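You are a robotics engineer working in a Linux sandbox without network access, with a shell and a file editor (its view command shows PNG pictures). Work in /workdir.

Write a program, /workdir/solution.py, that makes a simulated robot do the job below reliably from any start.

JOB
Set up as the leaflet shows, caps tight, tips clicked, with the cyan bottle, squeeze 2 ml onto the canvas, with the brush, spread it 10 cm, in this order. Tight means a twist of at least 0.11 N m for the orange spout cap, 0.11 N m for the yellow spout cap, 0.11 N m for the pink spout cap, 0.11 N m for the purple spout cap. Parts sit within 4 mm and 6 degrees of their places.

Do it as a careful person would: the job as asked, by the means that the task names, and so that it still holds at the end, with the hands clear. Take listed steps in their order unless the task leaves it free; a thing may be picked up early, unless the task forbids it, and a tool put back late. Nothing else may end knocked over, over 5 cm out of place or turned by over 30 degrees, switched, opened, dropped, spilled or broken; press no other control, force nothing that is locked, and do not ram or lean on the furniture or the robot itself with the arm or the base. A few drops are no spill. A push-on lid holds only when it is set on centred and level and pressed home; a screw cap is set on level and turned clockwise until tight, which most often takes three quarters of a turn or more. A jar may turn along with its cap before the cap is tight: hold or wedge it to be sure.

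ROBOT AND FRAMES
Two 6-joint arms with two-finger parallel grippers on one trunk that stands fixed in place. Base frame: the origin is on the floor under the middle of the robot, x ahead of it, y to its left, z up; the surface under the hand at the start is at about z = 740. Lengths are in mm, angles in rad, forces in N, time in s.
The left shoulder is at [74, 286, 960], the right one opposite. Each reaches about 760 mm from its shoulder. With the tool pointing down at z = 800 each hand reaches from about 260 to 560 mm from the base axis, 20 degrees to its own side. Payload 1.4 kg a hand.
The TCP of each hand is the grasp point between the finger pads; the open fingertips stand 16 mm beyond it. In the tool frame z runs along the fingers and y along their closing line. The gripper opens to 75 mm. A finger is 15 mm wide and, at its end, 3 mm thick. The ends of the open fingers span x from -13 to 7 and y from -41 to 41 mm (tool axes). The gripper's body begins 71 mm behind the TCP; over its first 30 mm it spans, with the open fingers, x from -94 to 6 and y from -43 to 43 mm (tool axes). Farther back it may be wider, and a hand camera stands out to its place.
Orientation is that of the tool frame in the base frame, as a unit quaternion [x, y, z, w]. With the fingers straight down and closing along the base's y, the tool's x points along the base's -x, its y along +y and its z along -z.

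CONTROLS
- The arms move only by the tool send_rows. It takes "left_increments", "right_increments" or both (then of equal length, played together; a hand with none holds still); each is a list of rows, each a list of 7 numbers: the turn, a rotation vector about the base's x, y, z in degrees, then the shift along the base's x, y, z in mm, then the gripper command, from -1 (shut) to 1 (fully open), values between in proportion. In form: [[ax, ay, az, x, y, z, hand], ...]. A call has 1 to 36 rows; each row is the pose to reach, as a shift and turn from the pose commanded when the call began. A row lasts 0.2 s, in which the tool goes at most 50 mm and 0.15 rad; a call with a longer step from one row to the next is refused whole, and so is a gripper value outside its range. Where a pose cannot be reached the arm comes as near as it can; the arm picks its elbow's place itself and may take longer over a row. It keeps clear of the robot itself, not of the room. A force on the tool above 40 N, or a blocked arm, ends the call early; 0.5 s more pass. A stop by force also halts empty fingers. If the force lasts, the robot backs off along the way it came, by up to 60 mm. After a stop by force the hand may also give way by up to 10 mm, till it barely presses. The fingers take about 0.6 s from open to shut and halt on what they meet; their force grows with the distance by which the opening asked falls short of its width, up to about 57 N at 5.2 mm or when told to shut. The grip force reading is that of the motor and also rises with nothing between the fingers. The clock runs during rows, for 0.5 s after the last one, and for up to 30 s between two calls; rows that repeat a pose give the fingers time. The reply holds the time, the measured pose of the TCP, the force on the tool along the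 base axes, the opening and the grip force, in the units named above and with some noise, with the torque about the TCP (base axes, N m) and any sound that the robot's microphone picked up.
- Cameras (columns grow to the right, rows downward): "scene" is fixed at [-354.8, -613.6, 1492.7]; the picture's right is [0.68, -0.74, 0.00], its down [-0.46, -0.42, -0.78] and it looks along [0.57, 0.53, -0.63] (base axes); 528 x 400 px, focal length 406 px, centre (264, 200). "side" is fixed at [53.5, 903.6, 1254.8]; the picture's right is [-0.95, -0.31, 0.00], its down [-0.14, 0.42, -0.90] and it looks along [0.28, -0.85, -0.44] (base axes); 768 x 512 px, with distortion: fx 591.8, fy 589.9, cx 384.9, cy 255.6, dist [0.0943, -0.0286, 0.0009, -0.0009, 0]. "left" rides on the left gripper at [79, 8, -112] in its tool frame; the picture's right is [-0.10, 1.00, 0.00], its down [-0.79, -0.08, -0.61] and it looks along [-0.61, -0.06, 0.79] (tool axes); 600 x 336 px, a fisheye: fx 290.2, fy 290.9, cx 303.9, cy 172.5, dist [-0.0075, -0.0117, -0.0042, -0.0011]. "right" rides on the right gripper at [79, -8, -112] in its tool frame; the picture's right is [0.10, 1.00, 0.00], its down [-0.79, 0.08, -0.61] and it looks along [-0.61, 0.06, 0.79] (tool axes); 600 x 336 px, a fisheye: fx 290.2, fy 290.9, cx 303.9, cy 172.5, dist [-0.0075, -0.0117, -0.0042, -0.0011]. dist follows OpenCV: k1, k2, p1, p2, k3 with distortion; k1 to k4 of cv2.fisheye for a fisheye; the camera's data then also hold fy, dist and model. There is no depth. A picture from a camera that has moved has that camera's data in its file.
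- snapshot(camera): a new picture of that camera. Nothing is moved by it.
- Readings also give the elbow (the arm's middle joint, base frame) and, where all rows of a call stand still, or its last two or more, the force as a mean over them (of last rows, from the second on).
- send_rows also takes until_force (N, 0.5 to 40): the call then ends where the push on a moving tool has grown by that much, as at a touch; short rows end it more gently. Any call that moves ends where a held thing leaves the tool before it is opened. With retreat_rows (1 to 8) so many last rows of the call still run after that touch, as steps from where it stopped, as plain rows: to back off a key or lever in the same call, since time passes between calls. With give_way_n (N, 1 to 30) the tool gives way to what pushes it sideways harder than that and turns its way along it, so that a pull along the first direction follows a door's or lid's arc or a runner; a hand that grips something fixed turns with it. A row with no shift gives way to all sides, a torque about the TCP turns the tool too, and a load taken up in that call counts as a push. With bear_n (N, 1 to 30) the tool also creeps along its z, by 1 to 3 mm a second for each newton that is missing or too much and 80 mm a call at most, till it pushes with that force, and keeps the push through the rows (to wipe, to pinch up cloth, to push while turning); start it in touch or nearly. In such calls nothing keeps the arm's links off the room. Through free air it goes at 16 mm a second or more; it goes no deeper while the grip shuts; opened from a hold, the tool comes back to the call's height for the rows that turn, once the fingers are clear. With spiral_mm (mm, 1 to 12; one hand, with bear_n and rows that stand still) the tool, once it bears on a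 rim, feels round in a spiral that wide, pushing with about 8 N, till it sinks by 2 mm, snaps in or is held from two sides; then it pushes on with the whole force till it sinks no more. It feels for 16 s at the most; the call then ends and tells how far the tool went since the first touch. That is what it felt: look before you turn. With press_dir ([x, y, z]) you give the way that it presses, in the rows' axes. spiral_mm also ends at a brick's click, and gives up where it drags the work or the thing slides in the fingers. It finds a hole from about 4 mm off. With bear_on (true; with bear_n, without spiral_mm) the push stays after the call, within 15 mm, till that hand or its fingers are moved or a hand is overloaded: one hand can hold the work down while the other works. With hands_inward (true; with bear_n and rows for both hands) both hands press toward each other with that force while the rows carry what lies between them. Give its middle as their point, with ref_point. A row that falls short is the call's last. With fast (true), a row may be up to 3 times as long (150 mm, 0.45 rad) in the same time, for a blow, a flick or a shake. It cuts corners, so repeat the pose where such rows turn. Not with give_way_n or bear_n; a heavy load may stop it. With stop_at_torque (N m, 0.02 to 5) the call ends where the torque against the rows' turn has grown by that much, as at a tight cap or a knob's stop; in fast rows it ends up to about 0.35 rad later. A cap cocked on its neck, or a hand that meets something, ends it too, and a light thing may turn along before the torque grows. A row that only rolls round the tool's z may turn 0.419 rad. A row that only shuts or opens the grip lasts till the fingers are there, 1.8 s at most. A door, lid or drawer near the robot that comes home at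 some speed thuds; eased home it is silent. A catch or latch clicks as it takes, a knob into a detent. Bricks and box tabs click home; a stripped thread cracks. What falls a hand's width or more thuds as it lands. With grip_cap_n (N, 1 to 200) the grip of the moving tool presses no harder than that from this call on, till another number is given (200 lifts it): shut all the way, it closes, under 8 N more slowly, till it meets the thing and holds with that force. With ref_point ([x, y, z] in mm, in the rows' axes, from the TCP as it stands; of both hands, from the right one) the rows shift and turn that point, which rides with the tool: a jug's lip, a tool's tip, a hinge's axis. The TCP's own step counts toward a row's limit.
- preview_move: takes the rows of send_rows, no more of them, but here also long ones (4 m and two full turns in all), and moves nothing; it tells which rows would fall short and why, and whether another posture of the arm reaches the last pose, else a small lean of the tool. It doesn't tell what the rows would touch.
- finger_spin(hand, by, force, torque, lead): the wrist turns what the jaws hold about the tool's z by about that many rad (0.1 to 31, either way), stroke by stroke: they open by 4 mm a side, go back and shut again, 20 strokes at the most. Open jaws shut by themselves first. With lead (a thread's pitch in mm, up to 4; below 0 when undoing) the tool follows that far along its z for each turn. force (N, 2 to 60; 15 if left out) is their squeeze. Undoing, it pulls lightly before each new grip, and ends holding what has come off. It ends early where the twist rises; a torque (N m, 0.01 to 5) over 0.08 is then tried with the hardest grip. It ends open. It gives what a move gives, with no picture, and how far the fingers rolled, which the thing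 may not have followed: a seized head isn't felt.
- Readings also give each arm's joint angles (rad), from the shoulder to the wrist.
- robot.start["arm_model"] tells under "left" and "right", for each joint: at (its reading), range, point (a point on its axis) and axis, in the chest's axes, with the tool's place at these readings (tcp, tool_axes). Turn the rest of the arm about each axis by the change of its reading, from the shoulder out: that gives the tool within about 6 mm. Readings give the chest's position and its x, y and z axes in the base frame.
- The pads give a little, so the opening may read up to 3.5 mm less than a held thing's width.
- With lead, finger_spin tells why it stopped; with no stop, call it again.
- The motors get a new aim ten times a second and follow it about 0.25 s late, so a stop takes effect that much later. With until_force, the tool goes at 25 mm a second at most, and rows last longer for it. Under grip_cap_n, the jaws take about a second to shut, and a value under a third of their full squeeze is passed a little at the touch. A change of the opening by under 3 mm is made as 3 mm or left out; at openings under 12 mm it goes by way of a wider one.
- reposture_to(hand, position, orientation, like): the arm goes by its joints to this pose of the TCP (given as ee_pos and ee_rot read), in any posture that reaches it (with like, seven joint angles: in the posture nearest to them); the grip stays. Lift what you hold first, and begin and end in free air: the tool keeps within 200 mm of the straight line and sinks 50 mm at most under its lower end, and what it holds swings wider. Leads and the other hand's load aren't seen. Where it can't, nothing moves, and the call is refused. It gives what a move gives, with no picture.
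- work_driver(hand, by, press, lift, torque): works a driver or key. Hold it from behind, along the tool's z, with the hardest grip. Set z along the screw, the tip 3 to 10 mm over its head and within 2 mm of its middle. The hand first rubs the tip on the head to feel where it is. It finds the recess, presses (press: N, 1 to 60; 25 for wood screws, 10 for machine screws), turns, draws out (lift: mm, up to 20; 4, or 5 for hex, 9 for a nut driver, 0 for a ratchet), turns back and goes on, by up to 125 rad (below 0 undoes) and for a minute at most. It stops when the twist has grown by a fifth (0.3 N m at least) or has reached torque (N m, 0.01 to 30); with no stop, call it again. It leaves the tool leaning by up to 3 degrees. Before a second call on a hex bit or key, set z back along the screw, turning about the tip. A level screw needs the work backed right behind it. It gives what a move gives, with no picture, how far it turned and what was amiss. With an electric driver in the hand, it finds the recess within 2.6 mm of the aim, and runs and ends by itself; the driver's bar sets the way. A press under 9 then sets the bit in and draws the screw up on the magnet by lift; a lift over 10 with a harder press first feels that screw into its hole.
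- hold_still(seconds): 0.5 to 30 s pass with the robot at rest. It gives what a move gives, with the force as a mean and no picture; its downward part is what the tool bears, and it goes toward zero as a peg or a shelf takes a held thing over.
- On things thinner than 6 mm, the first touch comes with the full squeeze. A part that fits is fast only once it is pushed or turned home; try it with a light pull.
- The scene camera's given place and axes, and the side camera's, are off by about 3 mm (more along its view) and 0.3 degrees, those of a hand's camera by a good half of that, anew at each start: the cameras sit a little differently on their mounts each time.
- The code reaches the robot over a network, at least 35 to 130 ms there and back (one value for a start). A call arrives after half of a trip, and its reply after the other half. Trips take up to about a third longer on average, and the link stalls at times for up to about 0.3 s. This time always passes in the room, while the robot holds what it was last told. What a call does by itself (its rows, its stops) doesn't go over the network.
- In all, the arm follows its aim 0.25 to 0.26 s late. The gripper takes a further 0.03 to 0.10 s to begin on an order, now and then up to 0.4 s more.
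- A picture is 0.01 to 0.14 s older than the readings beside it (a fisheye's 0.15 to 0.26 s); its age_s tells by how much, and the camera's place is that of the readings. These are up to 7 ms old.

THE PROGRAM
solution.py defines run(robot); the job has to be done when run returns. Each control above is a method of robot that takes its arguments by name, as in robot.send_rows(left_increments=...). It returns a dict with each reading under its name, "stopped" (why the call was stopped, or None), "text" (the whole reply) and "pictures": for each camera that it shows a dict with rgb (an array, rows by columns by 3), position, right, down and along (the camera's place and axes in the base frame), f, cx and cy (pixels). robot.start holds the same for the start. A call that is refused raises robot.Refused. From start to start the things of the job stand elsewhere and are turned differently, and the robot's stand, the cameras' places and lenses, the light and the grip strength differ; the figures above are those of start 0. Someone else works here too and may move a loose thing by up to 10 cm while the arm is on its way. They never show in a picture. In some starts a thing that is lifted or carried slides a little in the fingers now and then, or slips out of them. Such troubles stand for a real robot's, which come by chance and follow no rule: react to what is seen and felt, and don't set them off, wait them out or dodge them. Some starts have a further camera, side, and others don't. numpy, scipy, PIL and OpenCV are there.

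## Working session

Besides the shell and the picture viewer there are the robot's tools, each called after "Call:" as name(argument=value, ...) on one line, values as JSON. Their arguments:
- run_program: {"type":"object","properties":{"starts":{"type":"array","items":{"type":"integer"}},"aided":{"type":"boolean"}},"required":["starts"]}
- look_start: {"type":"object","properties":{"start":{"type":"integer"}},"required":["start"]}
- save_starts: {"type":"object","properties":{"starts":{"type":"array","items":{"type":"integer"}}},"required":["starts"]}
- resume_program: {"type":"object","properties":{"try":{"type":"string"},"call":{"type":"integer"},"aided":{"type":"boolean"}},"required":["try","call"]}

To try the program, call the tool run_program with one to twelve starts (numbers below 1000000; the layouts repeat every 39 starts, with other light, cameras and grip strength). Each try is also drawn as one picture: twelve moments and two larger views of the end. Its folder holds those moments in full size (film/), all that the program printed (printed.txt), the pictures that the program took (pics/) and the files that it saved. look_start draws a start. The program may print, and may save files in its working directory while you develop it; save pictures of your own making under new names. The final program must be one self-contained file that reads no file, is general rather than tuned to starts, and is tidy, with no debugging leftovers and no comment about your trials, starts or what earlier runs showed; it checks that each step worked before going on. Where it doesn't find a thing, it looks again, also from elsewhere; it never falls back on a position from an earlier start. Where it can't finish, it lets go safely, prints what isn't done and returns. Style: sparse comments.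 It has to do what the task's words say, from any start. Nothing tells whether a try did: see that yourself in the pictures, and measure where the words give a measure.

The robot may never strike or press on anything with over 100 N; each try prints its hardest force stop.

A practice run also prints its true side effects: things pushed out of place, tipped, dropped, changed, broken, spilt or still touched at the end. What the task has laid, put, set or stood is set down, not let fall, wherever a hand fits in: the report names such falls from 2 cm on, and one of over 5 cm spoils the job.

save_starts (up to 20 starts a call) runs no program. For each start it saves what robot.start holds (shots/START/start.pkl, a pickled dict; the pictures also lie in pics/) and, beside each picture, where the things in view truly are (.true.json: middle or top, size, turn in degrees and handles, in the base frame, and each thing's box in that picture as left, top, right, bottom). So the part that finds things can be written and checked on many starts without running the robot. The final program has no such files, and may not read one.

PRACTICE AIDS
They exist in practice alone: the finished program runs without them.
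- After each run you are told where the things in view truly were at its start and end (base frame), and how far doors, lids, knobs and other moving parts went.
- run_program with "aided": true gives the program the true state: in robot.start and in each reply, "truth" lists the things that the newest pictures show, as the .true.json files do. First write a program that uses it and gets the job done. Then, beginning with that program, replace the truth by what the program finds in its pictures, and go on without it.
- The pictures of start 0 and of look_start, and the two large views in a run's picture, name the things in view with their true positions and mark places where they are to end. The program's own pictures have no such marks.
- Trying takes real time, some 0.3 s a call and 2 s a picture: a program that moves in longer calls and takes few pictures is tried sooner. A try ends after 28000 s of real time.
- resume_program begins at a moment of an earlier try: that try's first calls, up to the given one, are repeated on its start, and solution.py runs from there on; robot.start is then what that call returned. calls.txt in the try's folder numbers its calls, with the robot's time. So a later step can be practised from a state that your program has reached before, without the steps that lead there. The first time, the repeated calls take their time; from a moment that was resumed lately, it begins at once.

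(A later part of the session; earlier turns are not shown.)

```bash
cd /workdir/runs; for s in 23 2 5 10 35 27; do echo == $s; grep -h TRIAL 024_start$s/log.txt; done
```

```text
== 23
[40 t111 c43] TRIAL plain 0 tilt 42.24 bias [-0.77 -0.24] [ 1.62 -0.58  5.85] tray [518.72 -49.88   0.28] | TRUE [573.0, -157.0, 791.0] yaw 89.0 tilt 1
[45 t123 c44] TRIAL short 0 tilt 42.14 bias [ 0.95 -0.23] [ 0.76 -0.86  5.02] tray [518.67 -49.95   0.28] | TRUE [571.0, -156.0, 790.0] yaw 90.0 tilt 2
[50 t136 c45] TRIAL long 1 tilt 42.11 bias [0.44 0.03] [ 0.87  0.79 -0.49] tray [518.66 -49.96   0.27] | TRUE [571.0, -154.0, 784.0] yaw 90.0 tilt 1
[55 t149 c45] TRIAL steep 1 tilt 42.17 bias [0.09 0.9 ] [ 0.61  0.81 -0.56] tray [518.63 -49.98   0.28] | TRUE [571.0, -155.0, 784.0] yaw 90.0 tilt 1
[60 t157 c46] TRIAL plain 0 tilt 42.23 bias [-0.61 -0.86] [ 2.85 -0.17  5.69] tray [518.59 -50.01   0.27] | TRUE [574.0, -157.0, 791.0] yaw 89.0 tilt 1
[65 t169 c47] TRIAL short 0 tilt 42.28 bias [-0.41 -0.22] [ 0.58 -0.95  4.79] tray [518.58 -49.99   0.27] | TRUE [571.0, -156.0, 791.0] yaw 90.0 tilt 1
[70 t182 c48] TRIAL long 1 tilt 42.00 bias [0.38 1.04] [ 1.29  0.   -0.72] tray [518.57 -49.99   0.27] | TRUE [572.0, -155.0, 784.0] yaw 90.0 tilt 1
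[75 t195 c49] TRIAL steep 1 tilt 42.25 bias [-0.68 -0.53] [-0.23  0.17 -1.65] tray [518.56 -50.     0.27] | TRUE [571.0, -156.0, 784.0] yaw 90.0 tilt 0
[108 t256 c54] TRIAL plain 0 tilt 31.18 bias [1.06 0.84] [ 2.55 -1.29  6.2 ] tray [519.21 -48.96   0.39] | TRUE [573.0, 52.0, 792.0] yaw 90.0 tilt 1
[113 t267 c55] TRIAL short 1 tilt 31.37 bias [-1.03 -0.5 ] [-0.33  0.91 -0.04] tray [519.22 -48.92   0.39] | TRUE [570.0, 54.0, 785.0] yaw 90.0 tilt 0
[118 t280 c56] TRIAL long 1 tilt 31.24 bias [-0.99 -0.36] [ 0.3  -0.73 -0.26] tray [519.19 -48.95   0.38] | TRUE [571.0, 54.0, 784.0] yaw 90.0 tilt 1
[123 t292 c56] TRIAL steep 0 tilt 31.17 bias [-0.53 -1.09] [ 0.09 -3.13  5.61] tray [519.18 -48.98   0.38] | TRUE [571.0, 51.0, 791.0] yaw 90.0 tilt 1
[128 t301 c57] TRIAL plain 0 tilt 31.23 bias [-0.5  -0.25] [ 1.69 -1.96  5.7 ] tray [519.19 -49.02   0.37] | TRUE [571.0, 51.0, 791.0] yaw 90.0 tilt 1
[133 t311 c58] TRIAL short 0 tilt 31.42 bias [-0.83 -1.14] [ 0.88 -1.98  5.69] tray [519.18 -49.05   0.37] | TRUE [571.0, 53.0, 791.0] yaw 90.0 tilt 1
[138 t324 c58] TRIAL long 1 tilt 31.42 bias [-0.61 -0.25] [0.1  0.12 0.11] tray [519.21 -49.07   0.36] | TRUE [570.0, 55.0, 785.0] yaw 90.0 tilt 0
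[143 t336 c59] TRIAL steep 1 tilt 31.39 bias [-0.19  1.03] [0.48 1.06 0.58] tray [519.15 -49.14   0.35] | TRUE [571.0, 54.0, 784.0] yaw 90.0 tilt 1
[175 t404 c66] TRIAL plain 0 tilt 60.10 bias [-0.55 -1.11] [ 0.36 -3.34  6.04] tray [519.76 -49.67   0.43] | TRUE [488.0, -160.0, 791.0] yaw -89.0 tilt 1
[180 t414 c66] TRIAL short 0 tilt 60.17 bias [0.76 0.74] [ 4.73 -0.04  5.71] tray [519.53 -49.59   0.4 ] | TRUE [492.0, -157.0, 791.0] yaw -89.0 tilt 1
[185 t427 c67] TRIAL long 0 tilt 59.83 bias [ 0.24 -0.37] [ 2.49 -2.35  6.72] tray [519.47 -49.51   0.4 ] | TRUE [491.0, -157.0, 791.0] yaw -89.0 tilt 1
[190 t439 c68] TRIAL steep 1 tilt 59.96 bias [-0.98 -0.02] [-0.96 -0.37  1.39] tray [519.48 -49.46   0.39] | TRUE [488.0, -156.0, 786.0] yaw -89.0 tilt 1
[195 t448 c69] TRIAL plain 0 tilt 60.30 bias [-0.95 -0.18] [-0.24 -2.96  5.63] tray [519.46 -49.44   0.39] | TRUE [487.0, -159.0, 791.0] yaw -89.0 tilt 1
[200 t459 c70] TRIAL short 0 tilt 60.18 bias [0.82 0.73] [ 2.1  -1.12  5.71] tray [519.42 -49.45   0.38] | TRUE [490.0, -158.0, 791.0] yaw -89.0 tilt 1
[208 t476 c72] TRIAL long 1 tilt 59.50 bias [-1.11 -0.86] [-0.73 -0.97  1.09] tray [519.41 -49.41   0.39] | TRUE [488.0, -156.0, 785.0] yaw -89.0 tilt 1
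[213 t488 c73] TRIAL steep 0 tilt 59.73 bias [-0.68 -1.01] [ 1.99 -1.79  6.34] tray [519.42 -49.42   0.4 ] | TRUE [491.0, -158.0, 791.0] yaw -89.0 tilt 1
== 2
[49 t133 c41] TRIAL plain 1 tilt 55.44 bias [-0.77 -0.24] [-0.35  0.15  1.68] tray [526.35  96.05  -0.14] | TRUE [567.0, -6.0, 788.0] yaw 0.0 tilt 9
[60 t157 c44] TRIAL short 0 tilt 55.31 bias [ 0.95 -0.23] [ 1.59 -1.36  3.13] tray [526.39  96.07  -0.14] | TRUE [570.0, -6.0, 790.0] yaw 0.0 tilt 10
[74 t189 c47] TRIAL long 1 tilt 55.41 bias [0.44 0.03] [ 1.41 -0.76  1.69] tray [526.45  96.15  -0.14] | TRUE [570.0, -6.0, 788.0] yaw 0.0 tilt 9
[79 t201 c47] TRIAL steep 1 tilt 55.40 bias [0.09 0.9 ] [ 1.4  -0.1   2.46] tray [526.48  96.14  -0.15] | TRUE [569.0, -6.0, 789.0] yaw 0.0 tilt 9
[93 t228 c50] TRIAL plain 0 tilt 55.59 bias [-0.61 -0.86] [ 1.19 -3.24  6.88] tray [526.53  96.12  -0.15] | TRUE [568.0, -10.0, 794.0] yaw 0.0 tilt 10
[104 t250 c52] TRIAL short 1 tilt 55.18 bias [-0.41 -0.22] [-0.96  0.28 -0.25] tray [526.53  96.13  -0.15] | TRUE [566.0, -5.0, 787.0] yaw 0.0 tilt 8
[115 t274 c54] TRIAL long 1 tilt 55.11 bias [0.38 1.04] [-0.15  0.39  1.48] tray [526.54  96.13  -0.15] | TRUE [567.0, -5.0, 788.0] yaw 0.0 tilt 8
[123 t290 c56] TRIAL steep 1 tilt 55.25 bias [-0.68 -0.53] [ 0.52 -0.87  2.33] tray [526.54  96.14  -0.15] | TRUE [569.0, -6.0, 789.0] yaw 1.0 tilt 8
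[152 t351 c60] TRIAL plain 1 tilt 24.17 bias [0.33 0.12] [ 0.24  0.19 -0.32] tray [526.47  95.86  -0.13] | TRUE [571.0, 205.0, 784.0] yaw 0.0 tilt 0
[157 t362 c61] TRIAL short 0 tilt 24.17 bias [0.57 0.41] [ 0.79 -1.77  5.98] tray [526.44  95.83  -0.13] | TRUE [571.0, 202.0, 791.0] yaw 0.0 tilt 1
[162 t375 c62] TRIAL long 1 tilt 24.16 bias [-0.27  1.07] [0.89 0.69 0.23] tray [526.42  95.89  -0.12] | TRUE [571.0, 206.0, 784.0] yaw 0.0 tilt 1
[167 t388 c62] TRIAL steep 0 tilt 24.11 bias [ 0.86 -0.67] [ 0.77 -1.    6.36] tray [526.39  95.87  -0.12] | TRUE [571.0, 204.0, 791.0] yaw 0.0 tilt 1
[172 t396 c63] TRIAL plain 1 tilt 24.16 bias [0.27 0.35] [ 0.58  0.28 -0.67] tray [526.41  95.87  -0.11] | TRUE [570.0, 204.0, 784.0] yaw 0.0 tilt 0
[177 t407 c64] TRIAL short 1 tilt 24.10 bias [0.27 1.2 ] [ 1.23  1.36 -0.37] tray [526.4   95.88  -0.11] | TRUE [571.0, 206.0, 784.0] yaw 0.0 tilt 0
[182 t420 c65] TRIAL long 0 tilt 24.29 bias [ 1.19 -0.44] [ 1.35 -1.83  6.22] tray [526.38  95.93  -0.1 ] | TRUE [571.0, 203.0, 791.0] yaw 0.0 tilt 1
[187 t432 c65] TRIAL steep 1 tilt 24.30 bias [-0.25  0.83] [0.91 1.12 0.03] tray [526.39  95.88  -0.11] | TRUE [571.0, 205.0, 784.0] yaw 0.0 tilt 0
[212 t486 c70] TRIAL plain 0 tilt 30.80 bias [1.09 0.44] [ 3.87 -0.41  6.18] tray [526.39  96.32  -0.11] | TRUE [491.0, -8.0, 791.0] yaw 180.0 tilt 1
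[217 t497 c70] TRIAL short 0 tilt 30.41 bias [-0.7   0.11] [ 1.   -0.58  6.7 ] tray [526.39  96.39  -0.1 ] | TRUE [487.0, -8.0, 791.0] yaw 180.0 tilt 1
[222 t509 c71] TRIAL long 1 tilt 30.68 bias [1.02 0.7 ] [0.96 0.67 0.13] tray [526.46  96.58  -0.08] | TRUE [488.0, -5.0, 784.0] yaw 180.0 tilt 1
[227 t521 c72] TRIAL steep 1 tilt 30.76 bias [0.84 1.07] [1.31 1.29 0.07] tray [526.48  96.63  -0.07] | TRUE [487.0, -6.0, 784.0] yaw 180.0 tilt 1
[232 t530 c73] TRIAL plain 0 tilt 30.64 bias [-0.55 -0.84] [ 0.53 -2.73  5.71] tray [526.44  96.59  -0.07] | TRUE [487.0, -10.0, 791.0] yaw 180.0 tilt 1
[237 t540 c74] TRIAL short 1 tilt 30.60 bias [0.24 0.99] [0.   0.26 0.37] tray [526.48  96.66  -0.07] | TRUE [487.0, -5.0, 784.0] yaw 180.0 tilt 1
[242 t553 c75] TRIAL long 1 tilt 30.40 bias [-1.09 -0.6 ] [-1.07 -0.06 -0.08] tray [526.55  96.76  -0.05] | TRUE [487.0, -5.0, 784.0] yaw -180.0 tilt 1
[247 t565 c76] TRIAL steep 1 tilt 30.96 bias [1.06 0.57] [1.1  0.28 0.04] tray [526.54  96.76  -0.05] | TRUE [487.0, -6.0, 784.0] yaw 180.0 tilt 0
== 5
[40 t108 c46] TRIAL plain 0 tilt 42.26 bias [-0.77 -0.24] [2.22 0.55 5.47] tray [526.33  49.35   0.07] | TRUE [574.0, -54.0, 791.0] yaw 90.0 tilt 1
[45 t119 c47] TRIAL short 0 tilt 42.14 bias [ 0.95 -0.23] [ 0.12 -0.07  4.62] tray [526.34  49.41   0.08] | TRUE [571.0, -54.0, 791.0] yaw 91.0 tilt 1
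[50 t132 c48] TRIAL long 0 tilt 42.05 bias [0.44 0.03] [0.87 0.2  5.06] tray [526.32  49.44   0.08] | TRUE [571.0, -54.0, 791.0] yaw 91.0 tilt 1
[55 t146 c49] TRIAL steep 0 tilt 42.21 bias [0.09 0.9 ] [0.36 0.12 5.56] tray [526.27  49.42   0.07] | TRUE [571.0, -54.0, 791.0] yaw 91.0 tilt 1
[60 t154 c49] TRIAL plain 0 tilt 42.26 bias [-0.61 -0.86] [1.49 0.34 5.48] tray [526.27  49.42   0.07] | TRUE [574.0, -55.0, 791.0] yaw 90.0 tilt 1
[65 t166 c50] TRIAL short 1 tilt 42.06 bias [-0.41 -0.22] [-0.16 -0.49 -1.01] tray [526.26  49.43   0.08] | TRUE [571.0, -54.0, 784.0] yaw 91.0 tilt 0
[70 t179 c51] TRIAL long 1 tilt 42.17 bias [0.38 1.04] [ 0.48  0.66 -0.53] tray [526.25  49.41   0.08] | TRUE [571.0, -53.0, 784.0] yaw 90.0 tilt 1
[75 t193 c52] TRIAL steep 0 tilt 42.02 bias [-0.68 -0.53] [-0.02 -0.4   4.78] tray [526.24  49.38   0.08] | TRUE [571.0, -54.0, 791.0] yaw 91.0 tilt 1
[100 t245 c56] TRIAL plain 1 tilt 31.48 bias [0.55 0.56] [ 0.39  1.51 -0.15] tray [526.46  49.55   0.11] | TRUE [570.0, 156.0, 785.0] yaw 0.0 tilt 0
[105 t255 c56] TRIAL short 0 tilt 31.42 bias [ 0.12 -0.02] [ 0.5  -1.37  5.58] tray [526.53  49.61   0.11] | TRUE [571.0, 154.0, 791.0] yaw 0.0 tilt 1
[110 t268 c57] TRIAL long 1 tilt 31.52 bias [0.08 0.44] [ 0.69  0.38 -0.21] tray [526.57  49.66   0.11] | TRUE [571.0, 156.0, 784.0] yaw 0.0 tilt 1
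[115 t280 c58] TRIAL steep 1 tilt 31.34 bias [-0.98  1.11] [ 0.79  0.62 -0.49] tray [526.6   49.7    0.11] | TRUE [571.0, 155.0, 784.0] yaw 0.0 tilt 0
[120 t288 c59] TRIAL plain 0 tilt 31.54 bias [ 0.98 -0.64] [ 4.15 -1.68  5.4 ] tray [526.62  49.7    0.11] | TRUE [575.0, 154.0, 791.0] yaw 0.0 tilt 1
[125 t299 c59] TRIAL short 0 tilt 31.39 bias [ 0.76 -0.76] [ 0.98 -2.02  5.75] tray [526.63  49.71   0.11] | TRUE [571.0, 153.0, 791.0] yaw 0.0 tilt 1
[130 t311 c60] TRIAL long 1 tilt 31.51 bias [-0.87 -0.09] [ 0.02 -0.33 -0.42] tray [526.64  49.71   0.11] | TRUE [571.0, 156.0, 784.0] yaw 0.0 tilt 0
[135 t324 c60] TRIAL steep 0 tilt 31.55 bias [1.05 0.24] [ 1.08 -1.    5.74] tray [526.68  49.75   0.11] | TRUE [571.0, 154.0, 791.0] yaw 0.0 tilt 1
[160 t379 c64] TRIAL plain 0 tilt 36.77 bias [-0.87 -1.19] [ 0.22 -2.56  5.84] tray [526.76  50.17   0.17] | TRUE [488.0, -58.0, 791.0] yaw -90.0 tilt 1
[165 t389 c65] TRIAL short 0 tilt 36.94 bias [-0.97 -1.02] [ 2.17 -3.79  6.14] tray [526.75  50.24   0.18] | TRUE [489.0, -60.0, 791.0] yaw -90.0 tilt 1
[170 t402 c66] TRIAL long 1 tilt 36.70 bias [-0.59  0.61] [0.35 1.11 0.04] tray [526.72  50.27   0.17] | TRUE [488.0, -54.0, 785.0] yaw -90.0 tilt 1
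[175 t414 c67] TRIAL steep 1 tilt 36.99 bias [1.04 0.56] [1.87 0.79 0.81] tray [526.72  50.26   0.17] | TRUE [488.0, -55.0, 785.0] yaw -90.0 tilt 1
[180 t422 c68] TRIAL plain 1 tilt 36.82 bias [-0.68 -0.99] [-0.05 -1.64 -0.26] tray [526.75  50.25   0.17] | TRUE [487.0, -56.0, 784.0] yaw -90.0 tilt 1
[185 t432 c69] TRIAL short 0 tilt 36.96 bias [ 1.09 -0.19] [ 0.97 -1.73  5.95] tray [526.74  50.26   0.17] | TRUE [488.0, -58.0, 791.0] yaw -90.0 tilt 1
[190 t445 c70] TRIAL long 1 tilt 36.97 bias [-0.9  0.9] [-0.77 -0.17 -0.06] tray [526.78  50.24   0.17] | TRUE [487.0, -54.0, 785.0] yaw -90.0 tilt 1
[195 t457 c70] TRIAL steep 1 tilt 36.90 bias [-0.56  0.71] [-0.52 -0.85  1.18] tray [526.8   50.22   0.17] | TRUE [487.0, -56.0, 786.0] yaw -90.0 tilt 1
== 10
[40 t112 c39] TRIAL plain 1 tilt 55.69 bias [-0.77 -0.24] [-1.72 -1.15  0.86] tray [518.69   3.56   0.4 ] | TRUE [570.0, -106.0, 786.0] yaw 0.0 tilt 0
[45 t124 c40] TRIAL short 1 tilt 55.77 bias [ 0.95 -0.23] [ 0.81 -0.8  -1.09] tray [518.79   3.55   0.4 ] | TRUE [571.0, -105.0, 784.0] yaw 0.0 tilt 1
[50 t136 c41] TRIAL long 1 tilt 55.78 bias [0.44 0.03] [ 0.47  1.31 -0.53] tray [518.85   3.54   0.41] | TRUE [572.0, -104.0, 784.0] yaw 0.0 tilt 0
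[55 t150 c42] TRIAL steep 1 tilt 55.91 bias [0.09 0.9 ] [ 0.68  0.33 -0.97] tray [518.92   3.53   0.42] | TRUE [572.0, -104.0, 784.0] yaw 0.0 tilt 1
[60 t158 c42] TRIAL plain 0 tilt 55.96 bias [-0.61 -0.86] [ 1.85 -1.7   5.66] tray [518.93   3.47   0.41] | TRUE [575.0, -106.0, 791.0] yaw 0.0 tilt 1
[65 t170 c43] TRIAL short 0 tilt 55.95 bias [-0.41 -0.22] [ 0.11 -0.27  4.99] tray [518.98   3.42   0.41] | TRUE [573.0, -106.0, 790.0] yaw 0.0 tilt 1
[70 t183 c44] TRIAL long 1 tilt 56.39 bias [0.38 1.04] [ 0.74  1.39 -0.54] tray [519.01   3.39   0.42] | TRUE [573.0, -103.0, 784.0] yaw 0.0 tilt 1
[75 t196 c45] TRIAL steep 1 tilt 56.41 bias [-0.68 -0.53] [ 0.03 -0.05 -1.05] tray [519.07   3.31   0.42] | TRUE [573.0, -104.0, 784.0] yaw 0.0 tilt 0
[99 t243 c49] TRIAL plain 0 tilt 31.13 bias [0.1  0.99] [3.23 0.34 5.45] tray [520.09   3.28   0.67] | TRUE [575.0, 105.0, 791.0] yaw 90.0 tilt 1
[104 t254 c49] TRIAL short 0 tilt 31.13 bias [-0.66 -0.29] [ 0.3  -1.55  5.49] tray [520.11   3.36   0.7 ] | TRUE [572.0, 104.0, 791.0] yaw 90.0 tilt 1
[109 t266 c50] TRIAL long 1 tilt 31.08 bias [-0.22 -0.06] [ 0.97 -0.4  -0.17] tray [520.1    3.41   0.72] | TRUE [572.0, 105.0, 784.0] yaw 91.0 tilt 0
[114 t279 c51] TRIAL steep 1 tilt 31.20 bias [-0.81  0.67] [ 0.19 -0.33 -0.67] tray [520.17   3.51   0.74] | TRUE [573.0, 105.0, 784.0] yaw 90.0 tilt 0
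[119 t287 c52] TRIAL plain 1 tilt 31.24 bias [ 0.7 -0.2] [0.45 0.37 0.13] tray [520.17   3.55   0.75] | TRUE [572.0, 106.0, 785.0] yaw 90.0 tilt 0
[124 t298 c52] TRIAL short 1 tilt 31.36 bias [-0.58 -0.  ] [ 0.66  0.25 -0.56] tray [520.19   3.58   0.76] | TRUE [573.0, 106.0, 784.0] yaw 91.0 tilt 1
[129 t310 c53] TRIAL long 1 tilt 31.70 bias [-0.51  0.62] [ 0.71  0.86 -0.56] tray [520.2    3.61   0.77] | TRUE [573.0, 106.0, 784.0] yaw 90.0 tilt 0
[134 t323 c54] TRIAL steep 1 tilt 31.63 bias [-0.33  0.77] [ 1.02  0.42 -0.56] tray [520.24   3.66   0.78] | TRUE [573.0, 105.0, 784.0] yaw 90.0 tilt 1
[165 t393 c59] TRIAL plain 0 tilt 45.74 bias [-0.08  0.54] [ 0.35 -0.75  2.82] tray [520.53   4.42   0.86] | TRUE [490.0, -106.0, 787.0] yaw 91.0 tilt 0
[170 t404 c60] TRIAL short 0 tilt 45.70 bias [-0.63 -0.57] [ 0.19 -2.31  5.96] tray [520.61   4.49   0.88] | TRUE [491.0, -107.0, 791.0] yaw 91.0 tilt 1
[175 t417 c61] TRIAL long 1 tilt 45.70 bias [ 0.21 -0.78] [ 0.57 -1.27  1.2 ] tray [520.53   4.5    0.88] | TRUE [491.0, -106.0, 785.0] yaw 91.0 tilt 1
[180 t429 c62] TRIAL steep 1 tilt 45.67 bias [ 0.7  -0.62] [-0.7  -2.37  0.87] tray [520.58   4.49   0.87] | TRUE [491.0, -106.0, 786.0] yaw 91.0 tilt 1
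[185 t437 c63] TRIAL plain 1 tilt 45.68 bias [-0.1   0.09] [-0.37  0.63  1.52] tray [520.52   4.52   0.87] | TRUE [488.0, -104.0, 785.0] yaw 91.0 tilt 1
[190 t448 c64] TRIAL short 0 tilt 45.64 bias [1.09 0.39] [-0.1  -2.28  5.28] tray [520.49   4.54   0.87] | TRUE [490.0, -107.0, 791.0] yaw 91.0 tilt 1
[195 t461 c65] TRIAL long 1 tilt 45.85 bias [1.03 0.17] [ 1.41 -0.1   0.32] tray [520.48   4.55   0.87] | TRUE [490.0, -106.0, 785.0] yaw 91.0 tilt 1
[200 t473 c66] TRIAL steep 1 tilt 45.64 bias [-0.61 -0.14] [-0.64 -1.05  0.57] tray [520.49   4.58   0.87] | TRUE [490.0, -106.0, 786.0] yaw 91.0 tilt 1
== 35
[40 t113 c36] TRIAL plain 1 tilt 42.10 bias [-0.77 -0.24] [-0.69  0.77  0.59] tray [419.04 -49.27   0.25] | TRUE [471.0, -155.0, 785.0] yaw 0.0 tilt 0
[45 t124 c37] TRIAL short 0 tilt 42.10 bias [ 0.95 -0.23] [ 0.29 -1.11  5.18] tray [419.   -49.29   0.25] | TRUE [472.0, -156.0, 790.0] yaw 0.0 tilt 1
[50 t138 c38] TRIAL long 1 tilt 42.25 bias [0.44 0.03] [ 0.4  -0.15 -0.6 ] tray [419.   -49.34   0.25] | TRUE [472.0, -154.0, 784.0] yaw 0.0 tilt 0
[55 t151 c39] TRIAL steep 1 tilt 42.04 bias [0.09 0.9 ] [-0.03 -0.58 -0.7 ] tray [419.01 -49.45   0.24] | TRUE [472.0, -155.0, 784.0] yaw 0.0 tilt 0
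[60 t159 c40] TRIAL plain 1 tilt 42.28 bias [-0.61 -0.86] [-0.77 -1.02  1.2 ] tray [419.01 -49.54   0.23] | TRUE [471.0, -156.0, 786.0] yaw 0.0 tilt 0
[65 t171 c41] TRIAL short 1 tilt 42.15 bias [-0.41 -0.22] [-1.43  0.54 -0.85] tray [418.99 -49.61   0.22] | TRUE [471.0, -155.0, 784.0] yaw 0.0 tilt 0
[70 t184 c42] TRIAL long 1 tilt 42.20 bias [0.38 1.04] [-0.07  1.12 -0.3 ] tray [418.98 -49.69   0.22] | TRUE [472.0, -154.0, 784.0] yaw 0.0 tilt 1
[75 t197 c42] TRIAL steep 0 tilt 42.14 bias [-0.68 -0.53] [ 0.32 -1.08  5.33] tray [418.97 -49.73   0.21] | TRUE [472.0, -156.0, 791.0] yaw 0.0 tilt 1
[104 t258 c47] TRIAL plain 1 tilt 15.92 bias [0.8  0.23] [0.41 0.03 0.57] tray [419.31 -49.42   0.41] | TRUE [471.0, 55.0, 785.0] yaw 0.0 tilt 0
[109 t269 c48] TRIAL short 0 tilt 15.95 bias [-0.51 -1.1 ] [ 0.03 -1.92  6.03] tray [419.33 -49.29   0.44] | TRUE [471.0, 54.0, 791.0] yaw 0.0 tilt 1
[114 t281 c48] TRIAL long 1 tilt 16.11 bias [1.14 0.23] [0.39 0.66 0.27] tray [419.36 -49.24   0.45] | TRUE [472.0, 56.0, 784.0] yaw 0.0 tilt 0
[119 t294 c49] TRIAL steep 1 tilt 15.94 bias [0.7  0.98] [ 0.24  0.35 -0.43] tray [419.37 -49.16   0.47] | TRUE [472.0, 55.0, 784.0] yaw 0.0 tilt 1
[124 t302 c50] TRIAL plain 1 tilt 15.97 bias [ 0.45 -0.74] [-0.01 -0.31 -0.31] tray [419.39 -49.13   0.48] | TRUE [472.0, 56.0, 784.0] yaw 0.0 tilt 0
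[129 t313 c50] TRIAL short 0 tilt 15.91 bias [ 1.16 -0.52] [ 1.01 -1.24  5.74] tray [419.4  -49.12   0.48] | TRUE [472.0, 53.0, 791.0] yaw 0.0 tilt 1
[134 t325 c51] TRIAL long 0 tilt 16.01 bias [0.31 0.19] [ 0.47 -1.42  6.27] tray [419.38 -49.09   0.48] | TRUE [472.0, 53.0, 791.0] yaw 0.0 tilt 1
[139 t338 c52] TRIAL steep 1 tilt 15.90 bias [0.24 0.08] [ 0.11 -1.47  0.16] tray [419.37 -49.03   0.5 ] | TRUE [472.0, 55.0, 784.0] yaw 0.0 tilt 0
[165 t396 c56] TRIAL plain 0 tilt 37.21 bias [-0.08  0.54] [ 2.83 -2.6   5.93] tray [419.44 -49.01   0.43] | TRUE [391.0, -158.0, 791.0] yaw 0.0 tilt 1
[173 t412 c58] TRIAL short 1 tilt 37.13 bias [-0.63 -0.57] [ 0.85 -1.28 -0.24] tray [419.41 -49.07   0.41] | TRUE [388.0, -156.0, 784.0] yaw 0.0 tilt 0
[178 t426 c59] TRIAL long 1 tilt 37.21 bias [ 0.21 -0.78] [-0.31 -1.39 -0.29] tray [419.42 -49.11   0.4 ] | TRUE [388.0, -156.0, 784.0] yaw 0.0 tilt 1
[183 t440 c60] TRIAL steep 1 tilt 37.27 bias [ 0.7  -0.62] [-0.59 -1.42 -0.87] tray [419.45 -49.18   0.4 ] | TRUE [388.0, -156.0, 784.0] yaw 0.0 tilt 0
[188 t449 c61] TRIAL plain 0 tilt 37.02 bias [-0.1   0.09] [ 1.69 -3.49  5.67] tray [419.46 -49.16   0.39] | TRUE [390.0, -158.0, 791.0] yaw 0.0 tilt 1
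[193 t461 c62] TRIAL short 1 tilt 37.44 bias [1.09 0.39] [ 0.27 -1.47 -0.97] tray [419.45 -49.24   0.38] | TRUE [388.0, -156.0, 784.0] yaw 0.0 tilt 1
[198 t475 c63] TRIAL long 1 tilt 37.25 bias [1.03 0.17] [-0.81 -1.25 -0.03] tray [419.44 -49.27   0.37] | TRUE [387.0, -156.0, 784.0] yaw 0.0 tilt 0
[206 t494 c65] TRIAL steep 1 tilt 37.32 bias [-0.61 -0.14] [ 0.46  0.15 -0.63] tray [419.44 -49.36   0.37] | TRUE [388.0, -156.0, 784.0] yaw 0.0 tilt 1
== 27
[40 t110 c52] TRIAL plain 1 tilt 16.45 bias [-0.77 -0.24] [-1.25 -0.91 -0.21] tray [367.4   96.93   0.12] | TRUE [419.0, -6.0, 784.0] yaw -180.0 tilt 1
[45 t120 c53] TRIAL short 0 tilt 16.53 bias [ 0.95 -0.23] [ 0.98 -0.36  6.06] tray [367.42  96.94   0.11] | TRUE [421.0, -7.0, 791.0] yaw 180.0 tilt 1
[50 t132 c54] TRIAL long 1 tilt 16.32 bias [0.44 0.03] [ 0.22  0.21 -0.1 ] tray [367.44  96.95   0.12] | TRUE [421.0, -4.0, 784.0] yaw -180.0 tilt 0
[55 t144 c55] TRIAL steep 1 tilt 16.42 bias [0.09 0.9 ] [ 0.27 -0.59  0.1 ] tray [367.45  96.97   0.12] | TRUE [421.0, -5.0, 784.0] yaw -180.0 tilt 0
[60 t153 c55] TRIAL plain 0 tilt 16.05 bias [-0.61 -0.86] [ 0.97 -1.71  7.  ] tray [367.45  96.96   0.12] | TRUE [421.0, -8.0, 791.0] yaw -180.0 tilt 0
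[65 t163 c56] TRIAL short 0 tilt 16.32 bias [-0.41 -0.22] [-0.86 -2.3   6.28] tray [367.45  96.99   0.13] | TRUE [421.0, -7.0, 791.0] yaw -180.0 tilt 1
[70 t176 c57] TRIAL long 1 tilt 16.47 bias [0.38 1.04] [ 0.47  0.79 -0.18] tray [367.45  96.99   0.13] | TRUE [421.0, -4.0, 784.0] yaw 180.0 tilt 0
[75 t187 c58] TRIAL steep 1 tilt 16.19 bias [-0.68 -0.53] [ 0.31 -1.18 -0.02] tray [367.46  96.98   0.13] | TRUE [421.0, -6.0, 784.0] yaw -180.0 tilt 0
[99 t236 c61] TRIAL plain 0 tilt 0.38 bias [0.1  0.99] [0.56 0.42 5.65] tray [366.96  96.96   0.13] | TRUE [421.0, 206.0, 791.0] yaw -89.0 tilt 0
[104 t246 c62] TRIAL short 0 tilt 0.58 bias [-0.66 -0.29] [-2.31 -1.32  5.67] tray [366.88  97.01   0.15] | TRUE [418.0, 204.0, 791.0] yaw -89.0 tilt 0
[109 t259 c62] TRIAL long 1 tilt 0.45 bias [-0.22 -0.06] [-0.4   0.46 -0.89] tray [366.87  97.02   0.16] | TRUE [420.0, 206.0, 784.0] yaw -90.0 tilt 1
[114 t271 c63] TRIAL steep 1 tilt 0.70 bias [-0.81  0.67] [-0.25  0.45 -0.88] tray [366.82  97.06   0.17] | TRUE [420.0, 205.0, 784.0] yaw -90.0 tilt 0
[119 t279 c64] TRIAL plain 0 tilt 0.44 bias [ 0.7 -0.2] [2.46 0.1  5.01] tray [366.82  97.05   0.17] | TRUE [423.0, 205.0, 791.0] yaw -90.0 tilt 0
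[124 t290 c64] TRIAL short 1 tilt 0.59 bias [-0.58 -0.  ] [-0.02  0.07 -0.7 ] tray [366.75  97.08   0.18] | TRUE [420.0, 206.0, 784.0] yaw -90.0 tilt 0
[129 t302 c65] TRIAL long 1 tilt 0.51 bias [-0.51  0.62] [-0.71  0.36 -0.12] tray [366.73  97.1    0.17] | TRUE [420.0, 206.0, 784.0] yaw -90.0 tilt 0
[134 t315 c66] TRIAL steep 1 tilt 0.70 bias [-0.33  0.77] [ 0.09  0.24 -0.7 ] tray [366.71  97.14   0.18] | TRUE [421.0, 205.0, 784.0] yaw -90.0 tilt 0
[160 t369 c69] TRIAL plain 1 tilt 0.43 bias [-0.87 -1.19] [-1.06 -0.24 -0.38] tray [366.67  97.53   0.2 ] | TRUE [336.0, -6.0, 784.0] yaw 0.0 tilt 1
[165 t380 c70] TRIAL short 0 tilt 0.37 bias [-0.97 -1.02] [-0.2  -1.89  5.9 ] tray [366.68  97.59   0.22] | TRUE [336.0, -7.0, 791.0] yaw 0.0 tilt 0
[170 t392 c71] TRIAL long 1 tilt 0.24 bias [-0.59  0.61] [ 0.82 -0.03 -0.48] tray [366.76  97.64   0.23] | TRUE [337.0, -4.0, 784.0] yaw 0.0 tilt 0
[175 t404 c72] TRIAL steep 1 tilt 0.24 bias [1.04 0.56] [ 0.29 -0.51 -0.59] tray [366.83  97.71   0.25] | TRUE [337.0, -5.0, 784.0] yaw 0.0 tilt 0
[180 t412 c73] TRIAL plain 1 tilt 0.57 bias [-0.68 -0.99] [-0.59 -1.61  2.28] tray [366.88  97.79   0.27] | TRUE [336.0, -6.0, 787.0] yaw 0.0 tilt 1
[185 t423 c74] TRIAL short 1 tilt 0.18 bias [ 1.09 -0.19] [ 0.97 -0.58 -0.05] tray [366.9   97.73   0.26] | TRUE [337.0, -5.0, 784.0] yaw 0.0 tilt 0
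[190 t435 c75] TRIAL long 1 tilt 0.45 bias [-0.9  0.9] [-0.69  0.65 -0.56] tray [366.92  97.7    0.25] | TRUE [336.0, -4.0, 784.0] yaw 0.0 tilt 0
[195 t447 c76] TRIAL steep 1 tilt 0.24 bias [-0.56  0.71] [-0.49  0.42 -0.83] tray [366.95  97.76   0.27] | TRUE [337.0, -4.0, 784.0] yaw 0.0 tilt 0
```

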